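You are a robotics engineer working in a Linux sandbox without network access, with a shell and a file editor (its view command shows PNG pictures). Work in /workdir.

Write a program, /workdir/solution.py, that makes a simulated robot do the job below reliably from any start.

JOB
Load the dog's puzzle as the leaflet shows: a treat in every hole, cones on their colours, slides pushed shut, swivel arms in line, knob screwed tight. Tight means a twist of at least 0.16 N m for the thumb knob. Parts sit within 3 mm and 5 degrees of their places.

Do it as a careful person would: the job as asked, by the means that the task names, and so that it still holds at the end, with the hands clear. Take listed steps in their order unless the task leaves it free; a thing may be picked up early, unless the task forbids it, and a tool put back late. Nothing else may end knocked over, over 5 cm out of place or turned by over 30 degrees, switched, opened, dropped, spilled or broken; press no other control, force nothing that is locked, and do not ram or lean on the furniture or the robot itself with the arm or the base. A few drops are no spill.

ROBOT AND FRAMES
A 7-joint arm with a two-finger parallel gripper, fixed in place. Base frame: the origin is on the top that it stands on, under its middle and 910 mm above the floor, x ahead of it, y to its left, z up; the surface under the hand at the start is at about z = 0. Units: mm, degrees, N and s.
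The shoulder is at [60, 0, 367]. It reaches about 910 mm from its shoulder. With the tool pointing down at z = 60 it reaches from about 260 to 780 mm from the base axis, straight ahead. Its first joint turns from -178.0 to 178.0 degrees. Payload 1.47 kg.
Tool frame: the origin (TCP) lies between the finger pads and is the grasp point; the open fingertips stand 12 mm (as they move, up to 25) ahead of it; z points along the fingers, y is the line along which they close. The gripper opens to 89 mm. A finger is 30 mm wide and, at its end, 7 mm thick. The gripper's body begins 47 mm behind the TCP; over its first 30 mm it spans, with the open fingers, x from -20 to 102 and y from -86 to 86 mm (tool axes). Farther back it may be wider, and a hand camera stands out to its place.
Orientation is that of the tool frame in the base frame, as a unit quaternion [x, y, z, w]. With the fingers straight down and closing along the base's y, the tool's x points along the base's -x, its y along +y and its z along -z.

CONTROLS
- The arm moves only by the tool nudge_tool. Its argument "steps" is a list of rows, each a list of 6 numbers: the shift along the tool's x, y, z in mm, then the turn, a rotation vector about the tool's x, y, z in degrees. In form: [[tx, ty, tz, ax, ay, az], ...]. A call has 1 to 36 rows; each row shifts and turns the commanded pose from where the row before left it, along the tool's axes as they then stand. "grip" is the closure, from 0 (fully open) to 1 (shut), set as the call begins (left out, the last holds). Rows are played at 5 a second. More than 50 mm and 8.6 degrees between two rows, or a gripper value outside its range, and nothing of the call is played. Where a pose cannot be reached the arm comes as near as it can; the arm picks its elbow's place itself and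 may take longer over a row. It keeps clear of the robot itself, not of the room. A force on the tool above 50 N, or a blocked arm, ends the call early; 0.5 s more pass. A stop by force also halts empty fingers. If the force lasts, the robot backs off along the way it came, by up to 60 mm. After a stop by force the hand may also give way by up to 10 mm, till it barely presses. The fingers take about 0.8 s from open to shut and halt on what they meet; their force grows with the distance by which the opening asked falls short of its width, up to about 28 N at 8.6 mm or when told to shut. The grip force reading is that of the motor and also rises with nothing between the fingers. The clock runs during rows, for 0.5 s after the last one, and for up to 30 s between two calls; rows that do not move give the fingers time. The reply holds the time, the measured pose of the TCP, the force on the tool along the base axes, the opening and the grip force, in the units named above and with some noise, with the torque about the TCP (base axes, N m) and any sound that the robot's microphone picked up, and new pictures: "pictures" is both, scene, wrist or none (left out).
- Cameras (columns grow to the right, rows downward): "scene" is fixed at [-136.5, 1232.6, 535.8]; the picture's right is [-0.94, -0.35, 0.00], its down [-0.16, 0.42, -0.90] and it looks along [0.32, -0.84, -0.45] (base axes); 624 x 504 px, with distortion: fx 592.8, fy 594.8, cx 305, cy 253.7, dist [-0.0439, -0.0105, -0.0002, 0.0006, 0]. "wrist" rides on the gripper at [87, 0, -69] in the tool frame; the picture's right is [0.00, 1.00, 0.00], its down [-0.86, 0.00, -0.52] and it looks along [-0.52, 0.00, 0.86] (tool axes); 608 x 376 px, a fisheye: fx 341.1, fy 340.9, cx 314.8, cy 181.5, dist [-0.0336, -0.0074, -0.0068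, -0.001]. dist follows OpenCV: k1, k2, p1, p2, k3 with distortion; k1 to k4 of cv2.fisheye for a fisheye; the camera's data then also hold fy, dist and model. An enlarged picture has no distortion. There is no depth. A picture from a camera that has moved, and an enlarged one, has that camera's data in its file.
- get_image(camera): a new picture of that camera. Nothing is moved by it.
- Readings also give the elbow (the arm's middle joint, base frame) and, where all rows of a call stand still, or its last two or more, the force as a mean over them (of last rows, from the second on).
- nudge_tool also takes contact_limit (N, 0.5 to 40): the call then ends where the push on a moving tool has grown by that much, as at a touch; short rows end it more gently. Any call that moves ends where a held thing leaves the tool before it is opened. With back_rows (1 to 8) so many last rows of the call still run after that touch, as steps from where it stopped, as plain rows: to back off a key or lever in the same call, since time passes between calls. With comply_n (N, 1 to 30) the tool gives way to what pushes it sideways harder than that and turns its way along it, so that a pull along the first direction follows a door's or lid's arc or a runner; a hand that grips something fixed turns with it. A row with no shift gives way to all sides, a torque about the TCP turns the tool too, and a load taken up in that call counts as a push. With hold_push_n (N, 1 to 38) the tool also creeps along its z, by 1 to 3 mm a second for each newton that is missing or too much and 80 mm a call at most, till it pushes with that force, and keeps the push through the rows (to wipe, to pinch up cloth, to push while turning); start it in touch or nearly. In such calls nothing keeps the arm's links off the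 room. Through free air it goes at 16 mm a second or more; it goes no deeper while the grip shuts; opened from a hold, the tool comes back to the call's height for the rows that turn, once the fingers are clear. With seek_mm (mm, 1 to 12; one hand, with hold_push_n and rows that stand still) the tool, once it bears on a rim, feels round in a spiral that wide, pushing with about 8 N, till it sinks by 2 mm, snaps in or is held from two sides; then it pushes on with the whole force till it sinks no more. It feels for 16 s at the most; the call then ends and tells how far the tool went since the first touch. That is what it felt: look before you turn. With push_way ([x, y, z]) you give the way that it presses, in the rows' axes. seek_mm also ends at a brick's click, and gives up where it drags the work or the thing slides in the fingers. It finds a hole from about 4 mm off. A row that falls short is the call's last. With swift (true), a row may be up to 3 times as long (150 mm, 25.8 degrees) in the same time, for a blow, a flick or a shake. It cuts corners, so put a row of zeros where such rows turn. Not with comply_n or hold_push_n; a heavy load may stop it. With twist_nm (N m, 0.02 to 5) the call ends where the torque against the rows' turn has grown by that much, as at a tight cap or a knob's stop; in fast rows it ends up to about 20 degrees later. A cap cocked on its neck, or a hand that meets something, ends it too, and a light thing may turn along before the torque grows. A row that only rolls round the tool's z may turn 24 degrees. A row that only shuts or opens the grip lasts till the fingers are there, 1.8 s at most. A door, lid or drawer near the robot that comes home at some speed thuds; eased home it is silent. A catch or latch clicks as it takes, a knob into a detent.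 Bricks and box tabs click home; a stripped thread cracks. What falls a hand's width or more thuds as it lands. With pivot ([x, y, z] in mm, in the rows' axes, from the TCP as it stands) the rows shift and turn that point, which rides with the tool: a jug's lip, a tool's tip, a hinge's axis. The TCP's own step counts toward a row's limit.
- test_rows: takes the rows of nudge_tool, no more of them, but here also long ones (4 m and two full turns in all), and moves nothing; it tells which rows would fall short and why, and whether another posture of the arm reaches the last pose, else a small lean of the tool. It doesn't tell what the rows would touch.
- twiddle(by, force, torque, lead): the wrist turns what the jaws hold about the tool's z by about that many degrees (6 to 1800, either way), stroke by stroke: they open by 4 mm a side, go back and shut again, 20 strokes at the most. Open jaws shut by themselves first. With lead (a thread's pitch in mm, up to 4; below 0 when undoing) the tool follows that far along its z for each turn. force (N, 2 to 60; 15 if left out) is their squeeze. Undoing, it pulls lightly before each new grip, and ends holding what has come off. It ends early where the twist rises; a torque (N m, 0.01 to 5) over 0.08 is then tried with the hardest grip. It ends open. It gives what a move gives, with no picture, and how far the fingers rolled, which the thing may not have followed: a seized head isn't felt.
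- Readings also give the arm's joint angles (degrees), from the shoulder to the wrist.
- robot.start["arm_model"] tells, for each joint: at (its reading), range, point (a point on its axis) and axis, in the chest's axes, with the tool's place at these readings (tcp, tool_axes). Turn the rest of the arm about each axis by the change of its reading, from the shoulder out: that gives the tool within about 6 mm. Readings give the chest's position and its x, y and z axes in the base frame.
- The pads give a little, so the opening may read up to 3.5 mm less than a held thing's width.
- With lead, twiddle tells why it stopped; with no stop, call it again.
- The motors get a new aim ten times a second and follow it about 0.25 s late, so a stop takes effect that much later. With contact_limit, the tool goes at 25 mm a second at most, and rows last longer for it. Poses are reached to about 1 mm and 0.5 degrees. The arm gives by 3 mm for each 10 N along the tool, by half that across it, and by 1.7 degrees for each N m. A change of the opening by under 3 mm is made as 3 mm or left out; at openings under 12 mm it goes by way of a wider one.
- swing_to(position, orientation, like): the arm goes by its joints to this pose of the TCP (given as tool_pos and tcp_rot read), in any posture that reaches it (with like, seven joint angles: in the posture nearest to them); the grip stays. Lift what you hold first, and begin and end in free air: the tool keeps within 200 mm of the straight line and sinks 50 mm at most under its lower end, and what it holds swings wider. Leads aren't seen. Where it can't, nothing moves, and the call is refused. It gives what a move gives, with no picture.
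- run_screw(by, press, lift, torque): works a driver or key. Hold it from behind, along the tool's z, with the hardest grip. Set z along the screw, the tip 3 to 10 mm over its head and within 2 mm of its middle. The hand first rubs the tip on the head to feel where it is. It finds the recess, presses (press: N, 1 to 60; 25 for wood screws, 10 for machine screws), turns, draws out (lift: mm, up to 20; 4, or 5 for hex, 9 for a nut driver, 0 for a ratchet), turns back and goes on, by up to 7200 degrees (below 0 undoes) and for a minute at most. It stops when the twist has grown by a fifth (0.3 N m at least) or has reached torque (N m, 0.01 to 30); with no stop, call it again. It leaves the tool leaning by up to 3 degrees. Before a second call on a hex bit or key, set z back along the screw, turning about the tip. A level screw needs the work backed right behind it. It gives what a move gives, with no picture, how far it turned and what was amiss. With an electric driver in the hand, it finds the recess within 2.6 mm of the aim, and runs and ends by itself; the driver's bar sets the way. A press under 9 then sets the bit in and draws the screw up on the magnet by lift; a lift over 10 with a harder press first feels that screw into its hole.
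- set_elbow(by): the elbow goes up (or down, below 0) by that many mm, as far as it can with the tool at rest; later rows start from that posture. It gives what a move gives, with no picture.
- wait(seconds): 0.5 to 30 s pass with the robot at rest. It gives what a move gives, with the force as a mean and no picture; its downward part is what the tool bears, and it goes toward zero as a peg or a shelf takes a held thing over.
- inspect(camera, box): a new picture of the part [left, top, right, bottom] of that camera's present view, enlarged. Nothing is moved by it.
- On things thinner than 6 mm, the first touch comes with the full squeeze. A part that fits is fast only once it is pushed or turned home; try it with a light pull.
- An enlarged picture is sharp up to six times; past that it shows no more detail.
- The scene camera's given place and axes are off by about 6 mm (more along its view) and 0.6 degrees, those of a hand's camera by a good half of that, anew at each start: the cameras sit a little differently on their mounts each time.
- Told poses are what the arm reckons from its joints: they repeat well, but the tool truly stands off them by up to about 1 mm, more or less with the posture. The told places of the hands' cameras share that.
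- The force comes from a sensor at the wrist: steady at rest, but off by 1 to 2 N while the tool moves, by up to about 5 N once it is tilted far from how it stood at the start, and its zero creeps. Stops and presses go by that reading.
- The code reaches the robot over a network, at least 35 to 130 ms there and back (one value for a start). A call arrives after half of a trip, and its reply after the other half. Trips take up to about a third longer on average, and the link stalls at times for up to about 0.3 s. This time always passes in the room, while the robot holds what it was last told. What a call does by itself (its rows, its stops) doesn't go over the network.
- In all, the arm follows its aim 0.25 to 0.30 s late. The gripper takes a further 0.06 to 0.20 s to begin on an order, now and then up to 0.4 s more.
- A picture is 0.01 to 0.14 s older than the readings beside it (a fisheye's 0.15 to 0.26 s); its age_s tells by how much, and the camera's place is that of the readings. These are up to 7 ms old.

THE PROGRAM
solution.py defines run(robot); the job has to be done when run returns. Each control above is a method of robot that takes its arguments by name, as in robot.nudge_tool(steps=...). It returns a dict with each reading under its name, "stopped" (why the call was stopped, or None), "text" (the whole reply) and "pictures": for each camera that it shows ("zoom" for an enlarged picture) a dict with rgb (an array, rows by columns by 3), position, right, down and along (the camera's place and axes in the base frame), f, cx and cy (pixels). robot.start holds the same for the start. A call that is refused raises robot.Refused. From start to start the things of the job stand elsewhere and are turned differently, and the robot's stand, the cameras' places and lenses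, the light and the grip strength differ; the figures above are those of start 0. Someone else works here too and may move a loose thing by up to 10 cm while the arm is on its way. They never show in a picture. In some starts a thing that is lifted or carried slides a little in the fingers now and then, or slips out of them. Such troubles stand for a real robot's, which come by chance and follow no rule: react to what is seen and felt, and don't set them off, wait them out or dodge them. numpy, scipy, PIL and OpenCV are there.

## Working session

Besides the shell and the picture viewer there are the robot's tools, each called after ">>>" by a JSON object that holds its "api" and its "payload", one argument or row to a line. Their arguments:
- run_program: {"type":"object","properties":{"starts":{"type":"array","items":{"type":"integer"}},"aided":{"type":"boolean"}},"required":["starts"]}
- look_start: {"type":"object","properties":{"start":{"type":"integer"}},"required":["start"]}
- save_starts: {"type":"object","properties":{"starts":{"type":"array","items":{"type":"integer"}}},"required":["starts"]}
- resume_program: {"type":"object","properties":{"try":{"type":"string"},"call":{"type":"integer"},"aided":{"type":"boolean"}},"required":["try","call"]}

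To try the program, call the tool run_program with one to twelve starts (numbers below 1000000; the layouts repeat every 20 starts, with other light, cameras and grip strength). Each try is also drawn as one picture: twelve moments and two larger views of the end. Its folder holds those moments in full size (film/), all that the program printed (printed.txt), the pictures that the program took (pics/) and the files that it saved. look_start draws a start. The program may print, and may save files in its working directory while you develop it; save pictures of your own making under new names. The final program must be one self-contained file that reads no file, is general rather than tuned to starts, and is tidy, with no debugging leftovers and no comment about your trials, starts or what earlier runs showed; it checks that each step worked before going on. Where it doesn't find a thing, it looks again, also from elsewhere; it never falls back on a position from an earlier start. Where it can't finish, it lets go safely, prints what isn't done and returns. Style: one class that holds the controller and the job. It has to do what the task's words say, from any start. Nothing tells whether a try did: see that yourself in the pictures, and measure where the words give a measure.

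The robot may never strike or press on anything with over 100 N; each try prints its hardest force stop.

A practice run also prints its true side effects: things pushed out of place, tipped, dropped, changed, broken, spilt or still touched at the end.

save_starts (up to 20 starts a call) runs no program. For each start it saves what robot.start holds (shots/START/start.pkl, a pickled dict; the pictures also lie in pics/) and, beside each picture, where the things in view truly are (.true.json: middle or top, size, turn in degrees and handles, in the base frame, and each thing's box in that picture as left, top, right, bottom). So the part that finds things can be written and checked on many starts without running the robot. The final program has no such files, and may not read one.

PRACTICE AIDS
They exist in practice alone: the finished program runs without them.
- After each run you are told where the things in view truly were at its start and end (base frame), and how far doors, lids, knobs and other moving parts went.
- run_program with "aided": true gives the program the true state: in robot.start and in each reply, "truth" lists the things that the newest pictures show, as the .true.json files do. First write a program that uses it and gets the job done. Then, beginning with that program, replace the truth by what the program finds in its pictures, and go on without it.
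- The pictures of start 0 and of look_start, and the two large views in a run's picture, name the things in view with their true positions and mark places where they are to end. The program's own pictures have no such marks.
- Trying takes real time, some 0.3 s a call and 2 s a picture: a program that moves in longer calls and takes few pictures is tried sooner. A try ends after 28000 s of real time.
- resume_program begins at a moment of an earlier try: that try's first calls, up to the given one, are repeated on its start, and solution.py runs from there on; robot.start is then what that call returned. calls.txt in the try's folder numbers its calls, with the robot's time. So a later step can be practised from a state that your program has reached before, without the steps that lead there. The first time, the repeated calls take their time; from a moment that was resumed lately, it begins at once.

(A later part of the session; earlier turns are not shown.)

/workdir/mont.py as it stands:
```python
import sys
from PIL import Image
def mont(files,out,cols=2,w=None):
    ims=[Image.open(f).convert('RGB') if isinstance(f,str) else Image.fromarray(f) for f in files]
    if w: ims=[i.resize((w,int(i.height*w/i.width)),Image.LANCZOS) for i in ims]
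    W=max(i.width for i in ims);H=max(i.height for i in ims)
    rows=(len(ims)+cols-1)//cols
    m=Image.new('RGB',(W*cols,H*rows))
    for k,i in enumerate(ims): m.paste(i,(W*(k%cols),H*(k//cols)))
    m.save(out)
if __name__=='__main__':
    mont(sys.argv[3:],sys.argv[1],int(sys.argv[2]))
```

```bash
cd /workdir && cat src/d_scene.py src/e_plan.py
```

```text
    # ---------------------------------------------------------------- finding things

    def sweep(self, stations):
        """Wide pictures from high above, at stations of (bearing, radius, tool pitch)."""
        views = []
        for bearing, radius, pitch in stations:
            pose = (shift(*self.shoulder[:2], 420) @ turn(Z, bearing) @ shift(x=radius)
                    @ turn(Y, -pitch) @ FLIP)
            if self.travel(pose):
                views.append(self.photo())
        return views

    def survey(self, offset=0):
        """Pictures of all the counter within reach: a near round, and a far one where it goes on."""
        bearings = np.arange(-130, 120, 40) + offset
        if abs(self.state['joint angles'][0] - 110) < abs(self.state['joint angles'][0] + 130):
            bearings = bearings[::-1]
        views = self.sweep((bearing, 440, 12) for bearing in bearings)
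        (surface,), _ = self.from_above(views, self.surface, 0, 4)
        surface = surface.repeat(4, 0).repeat(4, 1)
        arc = turn(Z, np.arange(-20, 21))[:, :3, 0] * 590
        far = [bearing for bearing in bearings[::-1] + 20 if self.read(
            surface, carry(shift(*self.shoulder) @ turn(Z, bearing), arc)).mean() > 0.15]
        return views + self.sweep((bearing, 540, 40) for bearing in far)

    def surface(self, view):
        masks = self.colours(view)
        return [masks['counter'] | masks['mat']], view.usable

    def calibrate(self, views):
        """Finds the base, then the camera's true mount from several looks at it."""
        self.base = self.spot_base(views)
        if self.base is None:
            return False
        deck = np.array([(x, y, DECK) for x in range(-60, 61, 6) for y in range(-25, 96, 6)])
        colour = self.sample(views, carry(self.base, deck))
        self.balance = np.clip(BASE_TINT * colour[1] / colour, 0.7, 1.4).astype(np.float32)
        self.chart(views)
        radial = self.base[:3, 3] - self.shoulder
        spot = (shift(*self.shoulder[:2]) @ turn(Z, heading(radial))
                @ shift(x=max(norm(radial[:2]) + 30, 290)))
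        middle = self.base[:3, 3] + DECK * Z
        poses = [spot @ shift(z=200) @ turn(Z, yaw) @ FLIP for yaw in (-135, -45, 45, 135)]
        poses += [self.facing(middle, heading(radial) + yaw, pitch, 330)
                  for yaw, pitch in ((70, 25), (0, -15), (-70, 25))]
        looks = [self.photo() for pose in poses if self.travel(pose)]
        rough = self.spot_base(looks)
        if len(looks) < 4 or rough is None:
            return False
        self.base, score = self.fit(BASE, rough, looks, (12, 12, 8, 8, 5, 5, 3, 2, 1.5, 1, 1),
                                    slack=(30, 30, 0.5, 0.05, 0.05, 10), calibrate=True)
        views += looks
        return score > 0.55

    def facing(self, point, yaw, pitch, distance):
        """Tool poses from which the camera sees a point just above its picture's middle."""
        sight = (self.lens.mount @ turn(X, 7))[:3, 2]
        target = self.lens.mount[:3, 3] + distance * sight
        return shift(*point) @ turn(Z, yaw) @ turn(Y, -pitch) @ FLIP @ shift(*-target)

    def chart(self, views):
        """Maps the counter and its mats anew from survey pictures."""
        for view in views:
            view.masks = None
        (surface,), _ = self.from_above(views, self.surface, 0, 4)
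        (mats,), _ = self.from_above(
            views, lambda view: ([self.colours(view)['mat']], view.usable), MAT_HEIGHT)
        self.ground[:] = 0
        for outline in self.patches(mats > 0.5, 2, 10000):
            cv2.fillConvexPoly(self.ground, outline, MAT_HEIGHT)
        self.tabletop = np.zeros(MAP_SIZE, np.uint8)
        for outline in self.patches(surface > 0.6, 4, 50000, merge=True):
            cv2.fillConvexPoly(self.tabletop, outline, 1)
        self.in_view, self.in_the_open = np.zeros((2,) + mats.shape, bool)
        self.carve(views)

    def patches(self, mask, pitch, least, merge=False):
        """Rectangles, in map cells, round a mask's patches of at least that area."""
        mask = cv2.morphologyEx(mask.astype(np.uint8), cv2.MORPH_OPEN, self.disc(4))
        outlines = [outline * pitch for outline
                    in cv2.findContours(mask, cv2.RETR_EXTERNAL, cv2.CHAIN_APPROX_SIMPLE)[0]
                    if cv2.contourArea(outline) * pitch ** 2 > least]
        if merge and outlines:
            outlines = [np.vstack(outlines)]
        return [cv2.boxPoints(cv2.minAreaRect(outline)).round().astype(np.int32)
                for outline in outlines]

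    def carve(self, views):
        """Bulky things stand where the counter has been hidden by something pale in every view."""
        for view in views:
            self.colours(view)
            (clear,), weight = self.from_above([view], lambda v: ([~v.bulky], v.usable), 5)
            self.in_view |= weight > 0.03
            self.in_the_open |= (weight > 0.03) & (clear > 0.5)
        hidden = self.in_view & ~self.in_the_open & (self.tabletop[::2, ::2] > 0)
        for pose, body in self.bodies():
            hidden &= ~self.footprint(body, pose, hidden.shape, MAP_CORNER, 2, 16)
        hidden = cv2.morphologyEx(hidden.astype(np.uint8), cv2.MORPH_CLOSE, self.disc(3))
        core = ndimage.distance_transform_edt(hidden) > 18
        bulky = (hidden > 0) & (ndimage.distance_transform_edt(~core) < 32) & core.any()
        room = ndimage.distance_transform_edt(~bulky) - ndimage.distance_transform_edt(bulky)
        room = 2 * room if bulky.any() else room + 500
        self.elbow_room = room.astype(np.float32).repeat(2, 0).repeat(2, 1)
        self.redraw()

    def take_stock(self, views):
        """Brings the list of loose parts up to date wherever these wide pictures show the counter."""
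        fixed = [(self.base, body) for body in BASE.solids[1:] + WELLS]
        fixed += self.seated_bodies()
        for view in views:
            self.colours(view)
            view.free = ~self.silhouette(view, fixed, 3)
            view.tones = list(np.moveaxis(np.sqrt(view.rgb + np.float32(2)), 2, 0))
        vacant = ((self.elbow_room > -25) & (self.tabletop > 0))[::2, ::2]
        vacant &= norm(self.grid(2) - self.shoulder) < REACH
        area, stock = (vacant.shape, MAP_CORNER, 2), []
        for kind, model in PARTS.items():
            if model.count == sum(seat.kind == kind for seat in self.seated):
                continue
            radii = norm(model.corners[:, :2])
            brim = model.corners[radii > radii.max() - 0.1, 2].max()
            maps, weight = self.from_above(
                views, lambda view: ([view.masks[model.colour] * view.free, *view.tones], view.usable),
                cv2.blur(self.ground[::2, ::2], (5, 5)) + brim)
            known = [part for part in self.loose if part.kind == kind]
            for rough, match in islice(self.matches(maps[0] * vacant, maps[1:], model, 2, 0.45),
                                       model.count + 4):
                part = min(known, key=lambda old: self.apart(old, rough), default=None)
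                if part is not None and self.apart(part, rough) < 8 + model.width / 4:
                    known = [old for old in known if old is not part]
                else:
                    part = self.recognise(kind, rough, match, views)
                if part is not None:
                    stock.append(part)
            stock += [part for part in known
                      if weight[self.footprint(model, part.pose, *area, 8)].min() < 0.1]
            for part in stock:
                if part.kind == kind and part.merit > 1.1:
                    vacant &= ~self.footprint(model, part.pose, *area, 3)
        self.loose = stock
        self.carve(views)

    @staticmethod
    def middle(part):
        return carry(part.pose, PARTS[part.kind].middle[None])[0]

    def apart(self, part, pose):
        return norm((self.middle(part) - pose[:3, 3])[:2])

    def resting(self, model, point, yaw, lean):
        """The pose of a part that lies with its middle over a point."""
        pose = shift(*point[:2]) @ turn(Z, yaw) @ turn(Y, lean) @ shift(*-model.middle)
        floor = self.read(self.ground, point)
        if (abs(carry(np.linalg.inv(self.base), point[None])[0, :2]) < (150, 105)).all():
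            floor = DECK
        return shift(z=floor - carry(pose, model.corners)[:, 2].min()) @ pose

    def recognise(self, kind, rough, match, views):
        """A new loose part, if the edges in the pictures bear out a patch of its colour."""
        model, point = PARTS[kind], rough[:3, 3]
        views = sorted((view for view in views if self.usable(view, point[None])[0]),
                       key=lambda view: norm(self.eye(view)[:3, 3] - point))[:4]
        pose, score = self.fit(model, self.resting(model, point, heading(rough[:, 0]), 0), views,
                               (7, 5, 3, 2, 1.5), slack=(9, 9, 3, 4, 4, 15))
        if match + score < 0.95:
            return None
        return Record(kind=kind, pose=pose, merit=match + score, misses=0)

    def neighbours(self, part):
        """The bodies that may hide some of a loose part."""
        return [(pose, body) for pose, body in self.bodies(part)
                if norm(pose[:3, 3] - part.pose[:3, 3]) < 230]

    @staticmethod
    def settled(model, pose):
        """A measured pose made level if it nearly is; a round part gets a level y axis."""
        if tilt(pose) < (6 if model.round else 2):
            attitude = turn(Z, heading(pose[:, 0]))
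        elif model.round:
            attitude = turn(Z, heading(pose[:, 2])) @ turn(Y, tilt(pose))
        else:
            return pose
        return shift(*carry(pose, model.middle[None])[0]) @ attitude @ shift(*-model.middle)

    def measure(self, part, views):
        """Fits a part in close pictures, trying the ways in which it can lie; returns the score."""
        model, point = PARTS[part.kind], self.middle(part)
        cover, yaw = self.neighbours(part), heading(part.pose[:, 0])
        rounds = [[part.pose] + [self.resting(model, point, yaw + quarter, 0)
                                 for quarter in ((0, 90) if part.kind == 'slide' else (0,))],
                  [self.resting(model, point + 8 * side, yaw, 0)
                   for side in turn(Z, yaw + np.arange(0, 360, 60))[:, :3, 0]],
                  [self.resting(model, point, yaw, lean) for lean in model.rests[1:]
                   for yaw in range(0, 360, 30)]]
        best = 0.0
        for starts in rounds:
            for start in starts:
                pose, score = self.fit(model, start, views, (6, 4, 3, 2, 1.2, 0.8, 0.6),
                                       slack=(9, 9, 9, 20, 20, 20), cover=cover)
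                if score > best:
                    best, part.pose = score, self.settled(model, pose)
            if best > GOOD_FIT:
                break
        return best

    def viewpoints(self, part, earlier):
        """Tool poses with a clear sight of a part, from a new side if there are earlier views."""
        point = self.middle(part)
        self.redraw(part)
        yaws, pitches = np.meshgrid(np.arange(0, 360, 20), (-10, 5, 20, 35, 50))
        poses = np.vstack([self.facing(point, yaws.ravel(), pitches.ravel(), distance)
                           for distance in (240, 310)])
        joints, reached = self.inverse(poses)
        eyes = (poses @ self.lens.mount)[:, :3, 3]
        sight = point + np.linspace(0.1, 1, 25)[:, None] * (eyes - point)[:, None]
        cost = (abs(joints - self.state['joint angles']).max(1) / 30 + norm(eyes - point) / 40
                + self.crowding(sight[:, 3:], 10) + 10 * (self.depth(6, sight) > 0))
        for view in earlier:
            cosine = unit(eyes - point) @ unit(self.eye(view)[:3, 3] - point)
            cost += np.maximum(40 - np.degrees(np.arccos(np.clip(cosine, -1, 1))), 0)
        self.redraw()
        cost += self.hazard(joints) + 1e4 * ~reached
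        return poses[[index for index in np.argsort(cost)[:5] if reached[index]]]

    def study(self, part):
        """Looks at a loose part from two sides, following it if it has been moved.

        Returns the part as it lies now, with its close pictures, or None.
        """
        views = []
        for _ in range(4):
            if not any(self.travel(pose) for pose in self.viewpoints(part, views)):
                break
            self.take_stock([self.photo()])
            if not any(other is part for other in self.loose):
                near = [other for other in self.loose
                        if other.kind == part.kind and self.apart(other, part.pose) < 130]
                if not near:
                    return None
                part, views = min(near, key=lambda other: self.apart(other, part.pose)), []
            views.append(self.close_up(carry(part.pose, PARTS[part.kind].corners), 14))
            if len(views) > 1 and self.measure(part, views[-2:]) > FAIR_FIT:
                part.merit = 2.0
                return part
        part.merit = min(part.merit, 1.5) - 0.6
        return None

    # ---------------------------------------------------------------- planning grasps

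    def grasps(self, model):
        """Tool poses in a part's frame, by orientation and placement, and how poorly they hold."""
        spin, pitch = np.reshape(np.meshgrid(model.spins, np.arange(-130, 131, 10)), (2, -1, 1))
        aside, height = np.reshape(np.meshgrid(model.aside, np.arange(2, model.side[1] + 7, 2)), (2, -1))
        tip = self.fingertip(model.width)
        holds = turn(Z, spin) @ shift(aside, 0, height) @ turn(Y, pitch) @ FLIP @ shift(z=-tip)
        length = 0
        for x in np.arange(-48, 49, 4) if model.width == 46 else [0]:
            side = shift(x, 0, np.arange(*model.side, 0.5) + 0.25)[:, :3, 3]
            local = carry(np.linalg.inv(holds), side)
            on_pad = np.clip((14 - abs(local[..., 0])) / 7, 0, 1) * (local[..., 2] < tip - 1.5)
            length = np.maximum(length, 0.5 * on_pad.sum(-1))
        corner = height - 15 * abs(np.sin(np.radians(pitch)))
        return holds, (30 / (length + 0.01) + abs(aside) / 4
                       + BLOCKED * ((length < 3.5) | (corner < model.lowest)))

    def hand_strain(self, poses, model, fall):
        """Costs for rows of tool poses round a part, and how far each has to be raised."""
        ends, rest = self.hand_points(model.width + PLAY)
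        ends[:, 2] += self.fingertip(model.width) - self.fingertip(model.width + PLAY)
        ends = carry(poses, ends)
        sunk = self.depth(2, ends) + 1.5
        lift = np.clip(sunk, 0, fall)
        clear = sunk <= fall
        ends, rest = (points + lift[clear, None, None] * Z
                      for points in (ends[clear], carry(poses[clear], rest)))
        cost = np.full(len(poses), BLOCKED)
        cost[clear] = (lift[clear] + np.clip(self.depth(6, ends) + 3.5, 0, 8)
                       + BLOCKED * (self.depth(6, rest) > -2)
                       + 2 * np.clip(self.depth(12, rest) + 8, 0, 15)
                       + 0.2 * np.clip(self.depth(22, rest) + 20, 0, 30)
                       + self.crowding(np.concatenate([ends[:, ::7], rest], 1), 30))
        return cost, lift

    def arm_strain(self, poses):
        """Costs for rows of tool poses that the arm has to come down to."""
        joints, reached = self.inverse(poses)
        reached &= self.inverse(shift(z=45) @ poses, joints)[1]
        margin = np.minimum(joints - self.arm.limits[0], self.arm.limits[1] - joints).min(1)
        cost = self.cramped(joints) + np.maximum(13 - margin, 0) ** 2 / 4 + abs(joints[:, 6]) / 200
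        for pose in self.balked:
            way = gap(pose, poses)
            cost += 50 * ((norm(way[:, :2]) < 30) & (norm(way[:, 3:]) < 18))
        return cost + BLOCKED * ~reached

    def strain(self, places, holds, wanted, model, steepest, fall=0):
        """Costs and lifts, by orientation, placement and place, of holding a part at some places.

        Only the wanted holds are weighed, and only with the tool tilted by steepest at most.
        """
        poses = places @ holds[:, :, None]
        lean = tilt(poses @ FLIP)
        live = wanted[..., None] & (lean <= steepest)
        cost, lift = np.full(live.shape, BLOCKED), np.zeros(live.shape)
        cells = np.argwhere(live)
        for first in range(0, len(cells), 1000):
            chunk = tuple(cells[first:first + 1000].T)
            cost[chunk], lift[chunk] = self.hand_strain(poses[chunk], model, fall)
        cost += (lean / 10) ** 2
        way, place = np.nonzero(cost.min(1) < BLOCKED)
        if len(way):
            best = way, cost.argmin(1)[way, place], place
            cost[way, :, place] += self.arm_strain(shift(z=lift[best]) @ poses[best])[:, None]
        return cost, lift

    @staticmethod
    def spins(model):
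        """The turns about its axis that leave a part as it was."""
        return turn(Z, np.arange(0, 360, 15 if model.round else 180))

    def target(self, seat):
        """All the ways in which a part may take its seat."""
        routes = self.base @ seat.routes[:, None] @ self.spins(PARTS[seat.kind])[:, None]
        return Record(routes=np.vstack(routes), cost=0, fall=seat.fall, coaxial=seat.kind == 'knob')

    def spare_target(self, model, pose):
        """Poses on free, level spots in which a part can be left for a better grasp."""
        points = self.grid(20).reshape(-1, 3)
        points = points[abs(norm((points - self.shoulder)[:, :2]) - 440) < 110]
        points[:, 2] = self.read(self.ground, points)
        cost = norm(points - pose[:3, 3]) / 100 + self.crowding(points[:, None], 170)
        for radius, penalty in ((0, BLOCKED), (22, BLOCKED), (45, 200), (70, 20), (100, 4)):
            ring = points[:, None] + turn(Z, np.arange(0, 360, 15))[:, :3, 0] * radius
            uneven = self.read(self.heights[12], ring) != points[:, 2:]
            uneven |= self.read(self.ground, ring) != points[:, 2:]
            cost += penalty * (uneven | (self.read(self.tabletop, ring) == 0)).any(1)
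        leans = {0: 0, model.rights: 8}
        leans.update({lean: 20 + lean / 5 for lean in model.rests if 80 < lean < tilt(pose) + 10})
        places, costs = [], []
        for _ in range(2):
            spot, spot_cost = points[cost.argmin()], cost.min()
            cost += 500 * (norm(points - spot) < 150)
            for lean, lean_cost in leans.items():
                poses = np.array([self.resting(model, spot, yaw, lean) for yaw in range(0, 360, 30)])
                later = np.zeros(len(poses))
                if lean > 80:           # it must lie so that it can be stood up next
                    hold = (shift(z=model.side[1]) @ turn(Y, 50 - lean) @ turn(Z, 180) @ FLIP
                            @ shift(z=-self.fingertip(model.width)))
                    later = self.arm_strain(poses @ hold) + self.crowding(
                        carry(poses @ hold, self.hand_points(model.width)[1]), 40)
                places += [poses, poses @ turn(Z, 180)]
                costs += [later + spot_cost + lean_cost] * 2
        return Record(routes=np.vstack(places)[:, None], cost=np.concatenate(costs),
                      fall=2 * model.round, coaxial=False)

    def put_strain(self, target, holds, wanted, model, steepest):
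        """Costs and lifts, by orientation, placement and route, of bringing a part to a target."""
        if target.coaxial:
            wanted = wanted & (norm(np.linalg.inv(holds)[..., :2, 3]) < 1.5)
            steepest = 2.5
        costs, lifts = zip(*(self.strain(places, holds, wanted, model, steepest, target.fall)
                             for places in target.routes.swapaxes(0, 1)))
        return np.max(costs, 0) + target.cost, lifts[0]

    def plan(self, part, seat):
        """The grasp that takes a part best to its seat, or else to a spare spot; None if none does."""
        model = PARTS[part.kind]
        holds, slackness = self.grasps(model)
        spins = self.spins(model)
        self.redraw(part)
        best = Record(cost=400, hold=None)
        for steepest, direct, enough in ((22, True, 40), (66, True, 90), (66, False, 0)):
            if direct:
                picks, _ = self.strain(part.pose @ spins, holds, slackness < BLOCKED, model, steepest)
            target = self.target(seat) if direct else self.spare_target(model, part.pose)
            cost = slackness + picks.min(2)
            puts, _ = self.put_strain(target, holds, cost < best.cost, model, steepest)
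            cost += puts.min(2) + (0 if direct else 50)
            index = np.unravel_index(cost.argmin(), cost.shape)
            if cost[index] < best.cost:
                best = Record(cost=cost[index], hold=holds[index], direct=direct,
                              spin=spins[picks[index].argmin()])
            if best.cost < enough:
                break
        self.redraw()
        return None if best.hold is None else best

    def best_put(self, target):
        """The best route and lift for the part as it is held, or None if there is none."""
        hold = np.linalg.inv(self.held.offset)
        cost, lift = self.put_strain(target, hold[None, None], np.ones((1, 1), bool),
                                     PARTS[self.held.kind], 70)
        swivel = norm(gap(self.aim, target.routes[:, 0] @ hold)[:, 3:])
        cost = cost[0, 0] + swivel / 60 + 12 * (swivel > 6)
        index = cost.argmin()
        return None if cost[index] > 400 else shift(z=lift[0, 0, index]) @ target.routes[index]
```

```bash
cd /workdir && cat src/f_job.py; cat dbg.py x_full.py
```

```text
    # ---------------------------------------------------------------- checking

    def holding(self):
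        """Whether the fingers have stopped at the width of the part that they should hold."""
        if self.held is None:
            return False
        model = PARTS[self.held.kind]
        return 0.7 - model.squeeze < self.state['gripper_width'] - model.width < 2.5

    def see_held(self):
        """Measures where the part sits in the fingers."""
        if not self.holding():
            return False
        model = PARTS[self.held.kind]
        view = self.close_up(carry(self.tool() @ self.held.offset, model.corners), 10)
        tool, view.hand = view.tool, view.hand[:-len(model.solids)]
        pads = shift(z=self.fingertip(model.width) - 6)
        best, offset = 0.0, self.held.offset
        for angle, slip in ((0, 0), (0, 6), (12, 0), (-12, 0), (28, 3), (-28, 3), (0, -6), (0, 12)):
            start = shift(z=slip) @ pads @ turn(Y, angle) @ np.linalg.inv(pads) @ offset
            pose, score = self.fit(model, tool @ start, [view], (4, 3, 2, 1.2, 0.8, 0.5),
                                   slack=(4, 1, 4, 1, 8, 1), axes=tool[:3, :3])
            if score > max(best, FAIR_FIT):
                best, self.held.offset = score, np.linalg.inv(tool) @ pose
            if best > GOOD_FIT:
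                break
        return best > 0

    def seated_bodies(self, without=None):
        return [(self.base @ seat.pose, body) for seat in self.seated if seat is not without
                for body in PARTS[seat.kind].solids]

    def see_base(self):
        """Measures the base's pose from where the hand is; False if it isn't where it was."""
        self.lens.tool = self.tool()
        points = carry(self.base, BASE.edges[:, :3])
        eye = self.eye(self.lens)
        ahead = unit(points - eye[:3, 3]) @ eye[:3, 2]
        view = self.close_up(points[ahead >= min(0.78, np.quantile(ahead, 0.7))], 5)
        level = shift(*self.base[:3, 3]) @ turn(Z, heading(self.base[:, 0]))
        pose, score = self.fit(BASE, level, [view], (4, 3, 2, 1.2, 0.8),
                               slack=(5, 5, 2, 0.05, 0.05, 3), cover=self.seated_bodies())
        if score > FAIR_FIT:
            self.base = pose
        return score > FAIR_FIT

    def find_base(self):
        """Finds the base anew from high above."""
        bearing = heading(self.base[:3, 3] - self.shoulder)
        views = self.sweep((bearing + side, 400, 8) for side in (-20, 0, 20))
        rough = self.spot_base(views) if views else None
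        if rough is not None:
            cover = [(rough @ np.linalg.inv(self.base) @ pose, body)
                     for pose, body in self.seated_bodies()]
            pose, score = self.fit(BASE, rough, views, (10, 8, 5, 3, 2, 1.5),
                                   slack=(30, 30, 0.5, 0.05, 0.05, 10), cover=cover)
            if score > 0.8 * FAIR_FIT:
                self.base = pose
                self.redraw()

    def see_seat(self, seat):
        """How far a part is off its seat (shift and turn), or None if it isn't seen there."""
        model, pose = PARTS[seat.kind], self.base @ seat.pose
        shown = min(seat.rim - seat.pose[2, 3], model.side[1]) - 1.5
        upper = Record(**{**vars(model), 'edges': model.edges[model.edges[:, 2] > shown]})
        cover = [(self.base, body) for body in BASE.solids[1:]]
        if seat.kind != 'treat':            # the models have no cups to look into
            cover += self.seated_bodies(seat)
        view = self.close_up(carry(pose, model.corners), 10)
        found, score = self.fit(upper, pose, [view], (4, 3, 2, 1.2, 0.8, 0.6),
                                slack=(4, 4, 2, 2, 2, 6), cover=cover)
        return gap(pose, found) if score > FAIR_FIT else None

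    def sits(self, seat):
        """Whether a part is seen in its seat, from here or else from two other sides."""
        probe, views = Record(kind=seat.kind, pose=self.base @ seat.pose), []
        for look in range(3):
            if look and not (any(self.travel(pose) for pose in self.viewpoints(probe, views))
                             and self.see_base()):
                continue
            views.append(Record(tool=self.tool(), mount=self.lens.mount))
            off = self.see_seat(seat)
            play = 5.5 if seat.kind == 'treat' else 2.5
            if off is not None and norm(off[:2]) < play and abs(off[2]) < 2.5 and norm(off[3:5]) < 5:
                return True
        return False

    # ---------------------------------------------------------------- handling parts

    def approach(self, goal):
        """Takes the hand to a pose near its work, and notes the pose if it can't be had."""
        way = gap(self.aim, goal)
        near = norm(way[:2]) < 12 and norm(way[3:]) < 12
        arrived = self.feel(goal, force=8) if near else self.travel(goal)
        if not arrived and (self.held is None or self.holding()):
            self.balked.append(goal)
        return arrived

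    def lower(self, goal, press=0.0):
        """Feels down to a tool pose, and by press mm beyond; whether it got there."""
        if self.aim[2, 3] - goal[2, 3] < 20 or self.feel(shift(z=12) @ goal, 4, 5):
            self.feel(shift(z=-press) @ goal, 2, 4)
        return self.tool()[2, 3] - goal[2, 3] < 2.5

    def seat_down(self, seat, entry):
        """Lowers the held part into its seat; once it has entered, it may rub on the way."""
        goal, press = self.carrying(entry), {'treat': 0, 'knob': 4}.get(seat.kind, 1)
        for _ in range(4):
            goal[:2, 3] = self.aim[:2, 3]
            if self.lower(goal, press):
                return self.holding()
            if (self.tool() @ self.held.offset)[2, 3] > seat.rim - 4 or not self.holding():
                break
        return False

    def pick(self, part, plan):
        """Grasps a part as planned and lifts it."""
        model, hold = PARTS[part.kind], plan.spin @ plan.hold
        tips = carry(part.pose @ hold, self.hand_points(model.width)[0])
        hover = shift(z=carry(part.pose, model.corners)[:, 2].max() - tips[:, 2].min() + 22)
        self.open_to(model.width + PLAY)
        if not self.approach(hover @ part.pose @ hold):
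            return False
        view = self.close_up(carry(part.pose, model.corners), 12)
        pose, score = self.fit(model, part.pose, [view], (4, 3, 2, 1.2, 0.8, 0.6),
                               slack=(4, 4, 0.5, 0.1, 0.1, 0.1 if model.round else 3),
                               cover=self.neighbours(part))
        if score < FAIR_FIT:
            return False
        if not (self.approach(hover @ pose @ hold) and self.lower(pose @ hold)):
            self.balked.append(pose @ hold)
            self.line(hover @ pose @ hold, 15)
            return False
        self.open_to(model.width - model.squeeze)
        self.held = Record(kind=part.kind, offset=np.linalg.inv(plan.hold))
        if not self.holding():
            self.let_go()
            return False
        self.loose = [other for other in self.loose if other is not part]
        self.redraw()
        self.rise(45)
        return True

    def let_go(self):
        self.open_to(PARTS[self.held.kind].width + PLAY - 1)
        self.held = None
        self.rise(45)

    def carrying(self, pose, height=None):
        """The tool pose that puts the held part in a pose, or over it with its foot at a height."""
        if height is not None:
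            foot = carry(pose, PARTS[self.held.kind].corners)[:, 2].min()
            pose = shift(z=max(height - foot, 3)) @ pose
        return pose @ np.linalg.inv(self.held.offset)

    def line_up(self, seat, route):
        """Brings the held part over its seat, measuring both; returns the exact route, or None."""
        low = self.carrying(route[0], seat.rim + 18)
        stops = [low]
        if norm(gap(self.aim, low)[:3]) > 40:
            joints = self.inverse(low[None])[0][0]
            stops[:0] = [pose for pose, _ in self.above(low, joints, low[2, 3] + POST_TOP - seat.rim)]
        for stop in stops:
            if not self.approach(stop):
                return None
            if not self.see_base():
                self.find_base()
                return None
        self.redraw()
        if not self.see_held():
            return None
        route = self.best_put(self.target(seat))
        if route is None or norm(gap(self.aim, self.carrying(route[0]))[3:]) > 6:
            return None
        return route

    def place(self, seat):
        """Brings the held part home and lets go of it; False if it was lost or is still held."""
        offsets = [(0, 0), (0, 0), (0, 0.8), (0, -0.8), (0.9, 0), (-0.9, 0), (0, 1.6), (0, -1.6)]
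        for _ in range(len(offsets) + 3):
            if not (offsets and self.holding()):
                break
            route = self.best_put(self.target(seat))
            if route is None:
                break
            route = self.line_up(seat, route)
            if route is None:
                continue
            entry = shift(*self.base[:3, :2] @ offsets.pop(0)) @ route[0]
            over = self.carrying(entry, seat.rim + 3)
            if self.approach(over):
                self.trim(over)
                if self.seat_down(seat, entry):
                    if seat.kind == 'slide':
                        self.push_shut(route)
                    elif seat.kind == 'knob':
                        return self.tighten()
                    self.let_go()
                    return True
            self.line(self.carrying(entry, seat.rim + 18), 8)
        return False

    def push_shut(self, route):
        """Pushes a slide along its channel by its knob, the fingers loose round it."""
        way = (route[-1] - route[0])[:3, 3] * [1, 1, 0]
        self.open_to(PARTS['slide'].width + 5)
        slack = 2.5 / abs(unit(way) @ self.aim[:3, 1])
        end = shift(*way + (slack + 1.5) * unit(way) + Z) @ self.aim
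        if self.feel(shift(*-8 * unit(way)) @ end, 5, 8):
            self.feel(end, 1, 4)
        self.feel(shift(*-slack * unit(way)) @ self.aim, 2)

    def tighten(self):
        """Screws the knob down till it takes the twist; whether it did, at the thread's end."""
        for angle in (360, 720, 720, 720, 720, 720):
            self.state = self.robot.twiddle(by=angle, force=20, torque=KNOB_TWIST, lead=KNOB_LEAD)
            self.aim = self.tool()
            if 'torque asked' in (self.state['stopped'] or ''):
                break
        tight = 'torque asked' in (self.state['stopped'] or '')
        self.held = None
        self.rise(45)
        return tight

    def set_aside(self):
        """Sets the held part down on a free spot; it is then a loose part again."""
        kind = self.held.kind
        for attempt in range(5):
            self.see_held()
            if not self.holding():
                break
            route = self.best_put(self.spare_target(PARTS[kind], self.aim @ self.held.offset))
            if route is None:
                break
            goal = self.carrying(route[0])
            if not self.approach(shift(z=40) @ goal):
                continue
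            self.see_held()
            if attempt < 2 and norm(gap(goal, self.carrying(route[0]))[3:]) > 6:
                continue
            goal[:3, 3] += (route[0] - goal @ self.held.offset)[:3, 3]
            self.lower(goal, 1.5 if kind == 'treat' else 6)
            if self.tool()[2, 3] - goal[2, 3] < 10 and self.holding():
                self.loose.append(Record(kind=kind, pose=route[0], merit=2.0, misses=0))
                self.let_go()
                self.redraw()
                return True
            self.balked.append(goal)
            self.rise(40)
        return False

    def abandon(self):
        """Lowers the held part as it is, till it touches something, and lets go of it there."""
        corners = carry(self.aim @ self.held.offset, PARTS[self.held.kind].corners)
        self.feel(shift(z=self.depth(0, corners) - 3) @ self.aim)
        self.let_go()

    # ---------------------------------------------------------------- the job

    def look_round(self, offset):
        """Surveys the counter anew and lists the loose parts."""
        self.open_to(FULL_OPENING)
        views = self.survey(offset)
        if self.base is None and not self.calibrate(views):
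            self.base = None
            return False
        self.loose = []
        self.chart(views)
        self.take_stock(views)
        return True

    def fetch(self, kind):
        """A loose part of that kind, measured closely, or None."""
        for offset in (None, 20, 10):
            if offset is not None:
                self.look_round(offset)
            for _ in range(3):
                parts = [part for part in self.likeliest(kind) if part.merit > 0.6]
                if not parts:
                    break
                part = self.study(max(parts, key=lambda part: part.merit - part.misses))
                if part is not None:
                    return part
        return None

    def fill(self, seat):
        """Fills one seat, beginning anew after each mishap."""
        for _ in range(9):
            part = self.fetch(seat.kind)
            if part is None:
                return False
            plan = self.plan(part, seat)
            if plan is None or not self.pick(part, plan):
                part.misses += 0.5
                continue
            if plan.direct and self.place(seat):
                if self.sits(seat):
                    return True
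            elif self.holding():
                if self.set_aside():
                    continue
                if self.holding():
                    self.abandon()
            self.held = None
            self.look_round(0)
        return False

    def withdraw(self):
        """Sets down what the hand holds and takes the hand clear."""
        if self.holding() and not self.set_aside() and self.holding():
            self.abandon()
        self.sweep([(heading(self.aim[:3, 3] - self.shoulder), 440, 12)])

    def load(self):
        seats = list(leaflet())
        try:
            self.line(shift(z=420 - self.aim[2, 3]) @ self.aim)
            if any(self.look_round(offset) for offset in (0, 20)):
                for seat in seats:
                    if not self.fill(seat):
                        break
                    self.seated.append(seat)
                    self.redraw()
        except self.robot.Refused as refusal:
            print('The robot refused a move:', refusal)
        self.withdraw()
        done = [seat.name for seat in self.seated]
        undone = [seat.name for seat in seats if seat.name not in done]
        print('Not done: ' + ', '.join(undone) if undone else 'The puzzle is loaded.')


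def run(robot):
    PuzzleLoader(robot).load()


# ---- development only
import pickle, time, functools, traceback
np.set_printoptions(precision=1, suppress=True, linewidth=250)
LOG = open('log.txt', 'w'); DEPTH = [0]; VIEWS = []
def brief(v):
    if isinstance(v, np.ndarray):
        if v.shape == (4, 4): return f'<{v[:3,3]} y{heading(v[:,0]):.1f} t{min(tilt(v),180-tilt(v)) if tilt(v)>135 else tilt(v):.1f}>'
        return str(v) if v.size < 13 else f'arr{v.shape}'
    if isinstance(v, Record):
        if hasattr(v, 'rgb'): return f'v{v.n}'
        if hasattr(v, 'name'): return v.name
        if hasattr(v, 'corners'): return getattr(v, 'colour', 'body')
        return '{' + ' '.join(f'{k}={brief(x)}' for k, x in vars(v).items() if k in ('kind', 'pose', 'offset', 'cost', 'direct', 'merit', 'hold')) + '}'
    if isinstance(v, (list, tuple)): return '[' + ','.join(brief(x) for x in v[:8]) + ']'
    if isinstance(v, (float, np.floating)): return f'{v:.2f}'
    return str(v)[:60]
def log(*a): print('  ' * DEPTH[0], *a, file=LOG, flush=True, sep='')
def traced(name, head=False):
    f = getattr(PuzzleLoader, name, None)
    if f is None: return
    @functools.wraps(f)
    def g(self, *a, **k):
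        t = time.process_time()
        args = ' '.join([brief(x) for x in a] + [f'{n}={brief(x)}' for n, x in k.items() if n not in ('cover', 'axes', 'slack')])
        if head: log(f'>{name} {args} @{self.state["t"]} #{CALLS[0]}'); DEPTH[0] += 1
        try: r = f(self, *a, **k)
        finally: DEPTH[0] -= head
        log(f'<{name} ' if head else f'{name} {args} ', '-> ', brief(r), f' ({time.process_time()-t:.1f})')
        return r
    setattr(PuzzleLoader, name, g)
CALLS = [0]
class Spy:
    def __init__(s, r): s.r = r; s.start = r.start; s.Refused = r.Refused
    def __getattr__(s, n):
        def g(**k):
            try: r = getattr(s.r, n)(**k)
            except s.r.Refused as e: log(f'!! {n} refused {np.array(k.get("position",0))} {np.array(k.get("like",0))} {str(e)[:200]}'); raise
            CALLS[0] += 1
            extra = [l for l in r['text'].split('\n') if any(w in l for w in ('sound', 'heard', 'microphone', 'thud', 'click'))]
            if r.get('stopped') or extra or 'grip' in k or n == 'twiddle':
                log(f'. #{CALLS[0]} {n} g={k.get("grip",-1):.2f} {r.get("tool_pos")} F{r.get("ft_force")} w{r.get("gripper_width")} {r.get("grasp_force")}N {(r.get("stopped") or "")[:110]} {extra or ""} {r.get("fingers rolled","")}')
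            return r
        return g
_record = PuzzleLoader.record
def record(self, picture):
    v = _record(self, picture); v.n = len(VIEWS)
    VIEWS.append(None)
    pickle.dump(dict(pic=picture, state={k: self.state[k] for k in ('tool_pos', 'tcp_rot', 'gripper_width', 'joint angles')}, held=self.held and dict(kind=self.held.kind, offset=self.held.offset), hand_eye=self.hand_eye, base=self.base, balance=self.balance, call=CALLS[0],
                     loose=[dict(kind=p.kind, pose=p.pose) for p in self.loose], seated=[getattr(s, 'name', '') for s in self.seated]), open(f'v{v.n:03d}.pkl', 'wb'))
    return v
PuzzleLoader.record = record
for n in 'look_round calibrate study fill pick place set_aside find_base tighten final_check sits line_up'.split(): traced(n, True)
for n in 'measure plan see_base see_held see_seat lower push_shut best_put'.split(): traced(n)
_fit = PuzzleLoader.fit
def fit(self, model, pose, views, *a, **k):
    r = _fit(self, model, pose, views, *a, **k)
    import sys
    who = sys._getframe(1).f_code.co_name
    if who not in ('recognise', 'measure'): log(f'fit {who} {brief(views)} {r[1]:.2f} d{gap(pose, r[0])}')
    return r
PuzzleLoader.fit = fit
_travel = PuzzleLoader.travel
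def travel(self, goal):
    r = _travel(self, goal)
    if not r: log('travel failed ', brief(goal))
    return r
PuzzleLoader.travel = travel
_plan = PuzzleLoader.plan
def plan(self, part, seat):
    pickle.dump(dict(room=self.elbow_room[::2,::2].astype(np.float16), ground=self.ground.astype(np.uint8), top=self.tabletop, loose=[vars(p) for p in self.loose], i=[p is part for p in self.loose].index(True), base=self.base, seat=seat.name, balked=self.balked), gzip.open(f'p{CALLS[0]:04d}.pkl', 'wb'))
    return _plan(self, part, seat)
PuzzleLoader.plan = plan
import gzip


def run(robot):
    c = PuzzleLoader(Spy(robot))
    try: c.load()
    except Exception: log(traceback.format_exc()); print('CRASH', traceback.format_exc()[-300:])
    print(c.state['t'], 's', CALLS[0], 'calls', round(time.process_time()), 'cpu')
```

```bash
cd /workdir && ls && cat ed.py sum.py show.py t14.py t9.py && ls runs* tries* 2>/dev/null | head -50
```

```text
build.sh
c1.py
c2.py
cmp.py
dbg.py
e1.py
e2.py
e3.py
e4.py
e5.py
ed.py
final.py
g1.py
g2.py
he6.pkl
he6b.pkl
he6c.pkl
kin.py
lib.py
m1.py
m2.py
m3.py
meas.py
mk.sh
mont.py
off.py
pics
refine.py
runs
shots
show.py
solution.py
src
start0
sum.py
t1.py
t10.py
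t11.py
t12.py
t13.py
t14.py
t15.py
t16.py
t2.py
t3.py
t4.py
t5.py
t6.py
t7.py
t8.py
t9.py
truth.pkl
vis.py
x_full.py
x_seek.py
x_study.py
x_survey.py
def sub(f,*pairs):
    f='/workdir/'+(f if '.' in f else __import__('glob').glob(f'/workdir/src/{f}_*')[0][9:]);s=open(f).read()
    for a,b in zip(pairs[::2],pairs[1::2]):
        assert s.count(a)==1,(f,a,s.count(a)); s=s.replace(a,b)
    open(f,'w').write(s)
"""sum.py RUN : one line of anomalies for each fill"""
import sys,glob,re
for d in sorted(glob.glob(f'/workdir/runs/{sys.argv[1]}*')):
    try: L=open(d+'/log.txt').read().split('\n')
    except OSError: print(d,'no log');continue
    print('==',d.split('/')[-1],open(d+'/printed.txt').read().strip().replace('\n',' | ')[-150:])
    cur=['start',0];ev=[];cnt={}
    def flush():
        if ev: print(f'  L{cur[1]} {cur[0]}:',' '.join(ev)[:int(sys.argv[2]) if len(sys.argv)>2 else 260])
    for k,l in enumerate(L):
        s=l.strip()
        if s.startswith('>fill'): flush();cur=[re.sub('treat under the|treat in the|swivel ','t',s[6:].split('@')[0].strip())+' '+s.split()[-1],k+1];ev=[]
        elif s.startswith('<study -> None'): ev.append('study-')
        elif s.startswith('<pick -> False'): ev.append('pick-')
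        elif s.startswith('<line_up -> None'): ev.append('lineup-')
        elif s.startswith('<place -> False'): ev.append('PLACE-')
        elif s.startswith('<sits -> False'): ev.append('SITS-')
        elif s.startswith('<calibrate -> False'): ev.append('CALIB-')
        elif s.startswith('>look_round') and cur[1]: ev.append('LOOK')
        elif s.startswith('>find_base'): ev.append('FINDBASE')
        elif s.startswith('<set_aside'): ev.append('aside'+'+-'['False' in s])
        elif s.startswith('travel failed'): ev.append('trav-')
        elif s.startswith('!!'): ev.append('refused')
        elif s.startswith('lower') and 'False' in s: ev.append('low-')
        elif s.startswith('best_put') and 'None' in s: ev.append('noput')
        elif s.startswith('plan'):
            m=re.search(r'cost=([\d.]+)',s.split('->')[-1])
            if not m: ev.append('NOPLAN')
            elif float(m[1])>60: ev.append(f'cost{float(m[1]):.0f}')
        elif s.startswith('fit') and 'calibrate' not in s:
            m=re.match(r'fit (\w+) \[(v\d+).*?\] ([\d.]+)',s)
            if float(m[3])<.7: ev.append(f'{m[1].replace("see_","")}:{m[2]}={m[3][1:]}')
        elif s.startswith('measure'):
            m=re.search(r',(v\d+)\] -> ([\d.]+)',s)
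            if float(m[2])<.75: ev.append(f'meas:{m[1]}={m[2][1:]}')
        elif s.startswith('. #'):
            if re.search('thud|crack',s): ev.append('THUD'+s.split()[1])
            elif re.search('left the|slip',s): ev.append('SLIP'+s.split()[1])
            elif 'N stopped' in s and 'changed by as much' not in s or re.search(r'N [a-z]',s) and 'changed by as much' not in s and 'twiddle' not in s: ev.append('STOP'+s.split()[1])
        elif s.startswith('Traceback'): ev.append('CRASH')
    flush()
"""show.py RUN n[:h|:b|:l|:s<seat idx>] ... : views with overlays (h held refit, b base, l loose parts)"""
from off import *
import sys
exec(open('final.py').read());G=globals()
d=sorted(glob.glob(f'runs/{sys.argv[1]}*'),key=len)[0];c=setup(G,d);ims=[]
for a in sys.argv[2:]:
    n,_,what=a.partition(':');v=view(G,c,d,int(n));im=(255*(v.rgb/255.)**.7).astype(np.uint8)
    if im.shape[0]<im.shape[1]: im=np.vstack([im,np.zeros((im.shape[1]-im.shape[0],)+im.shape[1:],np.uint8)])
    if 'h' in what:
        m=PARTS[c.held.kind];v.hand=v.hand[:8];p0=v.tool@c.held.offset;draw(c,v,m,p0,im=im,col=(255,0,0))
        p,s=c.fit(m,p0,[v],(4,3,2,1.2,.8,.5),slack=(4,1,4,1,8,1),axes=v.tool[:3,:3]);draw(c,v,m,p,im=im);print(n,round(s,2),gap(c.held.offset,np.linalg.inv(v.tool)@p))
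    if 'b' in what: draw(c,v,BASE,c.base,im=im)
    if 'l' in what:
        for p in v.s['loose']:
            if (p['pose'][:3,3]-c.eye(v)[:3,3])@c.eye(v)[:3,2]>0: draw(c,v,PARTS[p['kind']],p['pose'],im=im)
    if what[:1]=='s': s=list(leaflet())[int(what[1:])];draw(c,v,PARTS[s.kind],c.base@s.pose,im=im)
    cv2.putText(im,n,(5,25),0,.8,(255,255,0),2);ims.append(im)
cols=min(len(ims),3 if len(ims)<7 else 4);sheet('a',ims,cols,min(608,1500//cols))
from off import *
import gzip,sys
exec(open('final.py').read());G=globals()
def restore(d,call):
    c=setup(G,d);f=[x for x in sorted(glob.glob(d+'/p*.pkl')) if int(x[-8:-4])<=call][-1];P=pickle.load(gzip.open(f))
    c.elbow_room=P['room'].astype(np.float32).repeat(2,0).repeat(2,1);c.ground=P['ground'].astype(np.float32);c.tabletop=P['top'];c.base=P['base'];c.loose=[Record(**p) for p in P['loose']];c.balked=P['balked']
    S=list(leaflet());k=[s.name for s in S].index(P['seat']);c.seated=S[:k];c.in_view=np.ones((690,900),bool);c.in_the_open=c.elbow_room[::2,::2]>0;c.redraw()
    return c,c.loose[P['i']],S[k]
if __name__=='__main__':
    d='runs/013_start9';c,_,_=restore(d,293);v=view(G,c,d,83)
    print([(p.kind,p.pose[:2,3].round(),round(p.merit,2)) for p in c.loose if p.kind in('slide','lid','arm')])
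    c.take_stock([v]);print([(p.kind,p.pose[:2,3].round(),round(p.merit,2)) for p in c.loose if p.kind in('slide','lid','arm')])
    im=None
    for p in c.loose: im=draw(c,v,PARTS[p.kind],p.pose,k=2,im=im)
    cv2.imwrite('pics/a.png',im[...,::-1])
"""take_stock on all surveys"""
from off import *
import sys,os
from multiprocessing import Pool
exec(open('final.py').read());G=globals()
NAMES={'dog treat':'treat','slide cover':'slide','red cone':'red','blue cone':'blue','green cone':'green','yellow cone':'yellow'}
def prep(i):
    if isinstance(i,int):
        c=setup(G,f'start{i}');V=load(c,survey(i));c.base=c.spot_base(V)
        f=f'pics/cal{i}.pkl'
        if not os.path.exists(f):
            near=sorted(V,key=lambda v:norm(c.eye(v)[:3,3]-c.base[:3,3]))[:5]
            b,s=c.fit(BASE,c.base,near,(12,12,8,8,5,5,3,2,1.5,1,1),slack=(30,30,.5,.05,.05,10),calibrate=True);pickle.dump((b,c.hand_eye),open(f,'wb'))
        c.base,c.hand_eye=pickle.load(open(f,'rb'))
        deck=np.array([(x,y,DECK) for x in range(-60,61,6) for y in range(-25,96,6)]);col=c.sample(V,carry(c.base,deck))
        c.balance=np.clip(BASE_TINT*col[1]/col,.7,1.4).astype(np.float32)
    else:
        d='runs/'+i;c=setup(G,d);V=[];n=1
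        while True:
            v=view(G,c,d,n);n+=1
            if v.s['loose']: break
            V.append(v)
    c.chart(V);return c,V
def job(i):
    c,V=prep(i);t=time.process_time();c.take_stock(V);t=time.process_time()-t
    T=[(NAMES[t['name']],np.array(t['centre'])) for t in truth(i if isinstance(i,int) else int(i.split('start')[1])) if t['name'] in NAMES]
    s=f'{str(i)[-7:]:>7} {t:.0f}s '
    for k,m in PARTS.items():
        P=sorted([p for p in c.loose if p.kind==k],key=lambda p:-p.merit);TT=[q for n,q in T if n==k]
        miss=[q[:2].astype(int) for q in TT if not any(norm(c.middle(p)[:2]-q[:2])<16 for p in P)]
        if len(TT)==m.count:
            real=[any(norm(c.middle(p)[:2]-q[:2])<16 for q in TT) for p in P];R=[p.merit for p,r in zip(P,real) if r];F=[p.merit for p,r in zip(P,real) if not r]
        else: R=[p.merit for p in P[:m.count]];F=[p.merit for p in P[m.count:]]
        if k in RINGS and R and R[0]>1.3 and not F: continue
        s+=f'{k[:2]} '+(f'MISS{m.count-len(R)}'+''.join(map(str,miss))+' ' if len(R)<m.count else '')+(f'{min(R):.2f}' if R else '')+(f'/{max(F):.2f}x{len(F)}' if F else '')+'  '
        if k=='knob' and P: s+=str(c.middle(P[0])[:2].round().astype(int))
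    return s
if __name__=='__main__':
    A=[int(a) if a.isdigit() else a for a in sys.argv[1:]] or list(range(20))+['012_start1','012_start6','012_start15']
    for s in Pool(2).map(job,A): print(s)
runs:
002_start0
003_start0
004_start0
005_start0
005_start1
005_start2
005_start3
005_start4
005_start5
005_start6
005_start7
005_start8
005_start9
006_start10
006_start11
006_start12
006_start13
006_start14
006_start15
006_start16
006_start17
006_start18
006_start19
007_start6
008_start6
009_start6
010_start6
011_start6
012_start1
012_start15
012_start6
013_start0
013_start1
013_start18
013_start5
013_start7
013_start9
014_start1
```

View /workdir/start0/pics/000_scene.png

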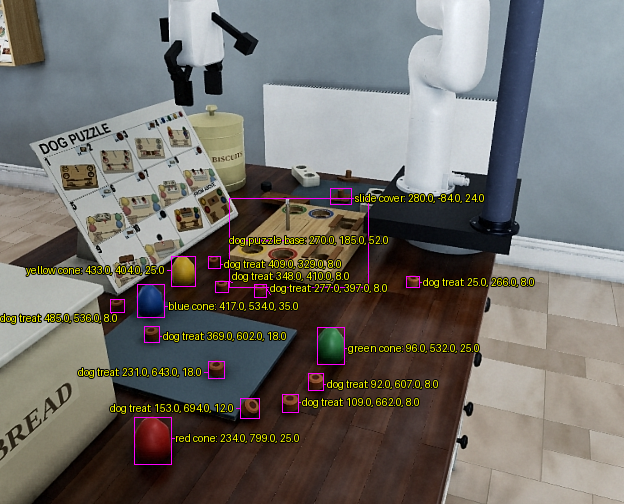

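```bash
cd /workdir && cat off.py && cat runs/013_start1/printed.txt && python sum.py 013_start18 400 && python sum.py 013_start0 300
```

```text
import numpy as np,pickle,glob,json,cv2,time
from mont import mont
np.set_printoptions(precision=2,suppress=True,linewidth=200)
def survey(i): return pickle.load(open(glob.glob(f'/workdir/runs/00[56]_start{i}/shots.pkl')[0],'rb'))
def truth(i): return json.load(open(f'/workdir/shots/{i%20}/pics/000_scene.true.json'))['things']
def load(c,S):
    from scipy.spatial.transform import Rotation
    V=[]
    for s in S:
        c.state={'tool_pos':s['tool'][0],'tcp_rot':Rotation.from_matrix(s['tool'][1]).as_quat(),'gripper_width':s['w']};V.append(c.record(s))
    return V
def draw(c,v,model,pose,cover=(),k=1,col=(0,255,0),im=None):
    if im is None: im=cv2.resize((255*(v.rgb/255.)**.6).astype(np.uint8),None,fx=k,fy=k,interpolation=cv2.INTER_CUBIC)
    e=c.outline(model,pose,v,cover)
    for u in (c.project(v,e[:,:3]@pose[:3,:3].T+pose[:3,3])+.5)*k-.5: cv2.circle(im,(int(u[0]*8),int(u[1]*8)),8,col,-1,cv2.LINE_AA,3)
    return im
def setup(g,d,i=None):
    """a PuzzleLoader with a mock robot, for run folder d"""
    i=int(d.split('start')[1].strip('/')) if i is None else i
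    class Rb:
        start=pickle.load(open(f'/workdir/shots/{i%20}/start.pkl','rb'))
    return g['PuzzleLoader'](Rb())
def view(g,c,d,n,keep=False):
    s=pickle.load(open(f'{d}/v{n:03d}.pkl','rb')); c.state=s['state']
    c.held=s['held'] and g['Record'](**s['held'])
    if not keep: c.hand_eye,c.base,c.balance=s['hand_eye'],s['base'],s['balance']
    v=c.record(s['pic']); v.n=n; v.s=s
    return v
def sheet(name,ims,cols,size=320):
    ims=[cv2.resize(im,(size,int(size*im.shape[0]/im.shape[1])),interpolation=cv2.INTER_AREA) for im in ims]
    h=max(im.shape[0] for im in ims); rows=-(-len(ims)//cols)
    out=np.zeros((rows*h,cols*size,3),np.uint8)
    for k,im in enumerate(ims): out[k//cols*h:k//cols*h+im.shape[0],k%cols*size:(k%cols+1)*size]=im
    cv2.imwrite(f'/workdir/pics/{name}.png',out[...,::-1])
The puzzle is loaded.
1265.8 s 839 calls 124 cpu
== 013_start18 The puzzle is loaded. | 1278.5 s 847 calls 127 cpu
  L0 start: refused trav-
  L69 t yellow cone #124: meas:v39=.69 pick:v40=.63 held:v43=.58 held:v43=.52 held:v43=.65 held:v43=.57 held:v43=.42 held:v43=.24 held:v43=.36
  L229 right slide #291: meas:v84=.70
  L355 red cone #439: meas:v120=.71 cost60
  L444 right t lower arm #541: pick- cost76
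  L485 upper tarm #594: low-
  L515 left t upper arm #629: meas:v168=.63
  L545 right t upper arm #667: study- study- STOP#680 trav- STOP#683 trav- STOP#684 trav- SLIP#691 trav- STOP#694 trav- STOP#695 trav- STOP#698 trav- study- LOOK
  L598 lid #777: low- low-
== 013_start0 The puzzle is loaded. | 1317.8 s 870 calls 128 cpu
  L7 t blue cone #56: held:v25=.37 held:v25=.52 held:v25=.38 held:v25=.49 held:v25=.35 held:v25=.39
  L44 t green cone #90: meas:v30=.64
  L194 left slide #258: meas:v75=.71
  L227 right slide #296: low- low- low-
  L321 green cone #407: meas:v108=.73
  L352 yellow cone #442: meas:v117=.71
  L382 red cone #477: meas:v126=.67 low- lineup- held:v134=.59 held:v134=.60 held:v134=.58 lineup- refused trav- lineup- refused trav- lineup- refused trav- lineup- refused trav- lineup- refused trav- lineup- refused trav- lineup- refused trav- lineup- refused trav- lineup- PLACE- aside+ meas:v140=.30
  L508 lower tarm #563: refused trav- pick-
  L606 upper tarm #671: cost84 refused trav- pick- cost100
  L673 right t upper arm #749: meas:v202=.69
  L731 knob #818: meas:v219=.66 STOP#832 trav- pick-
```

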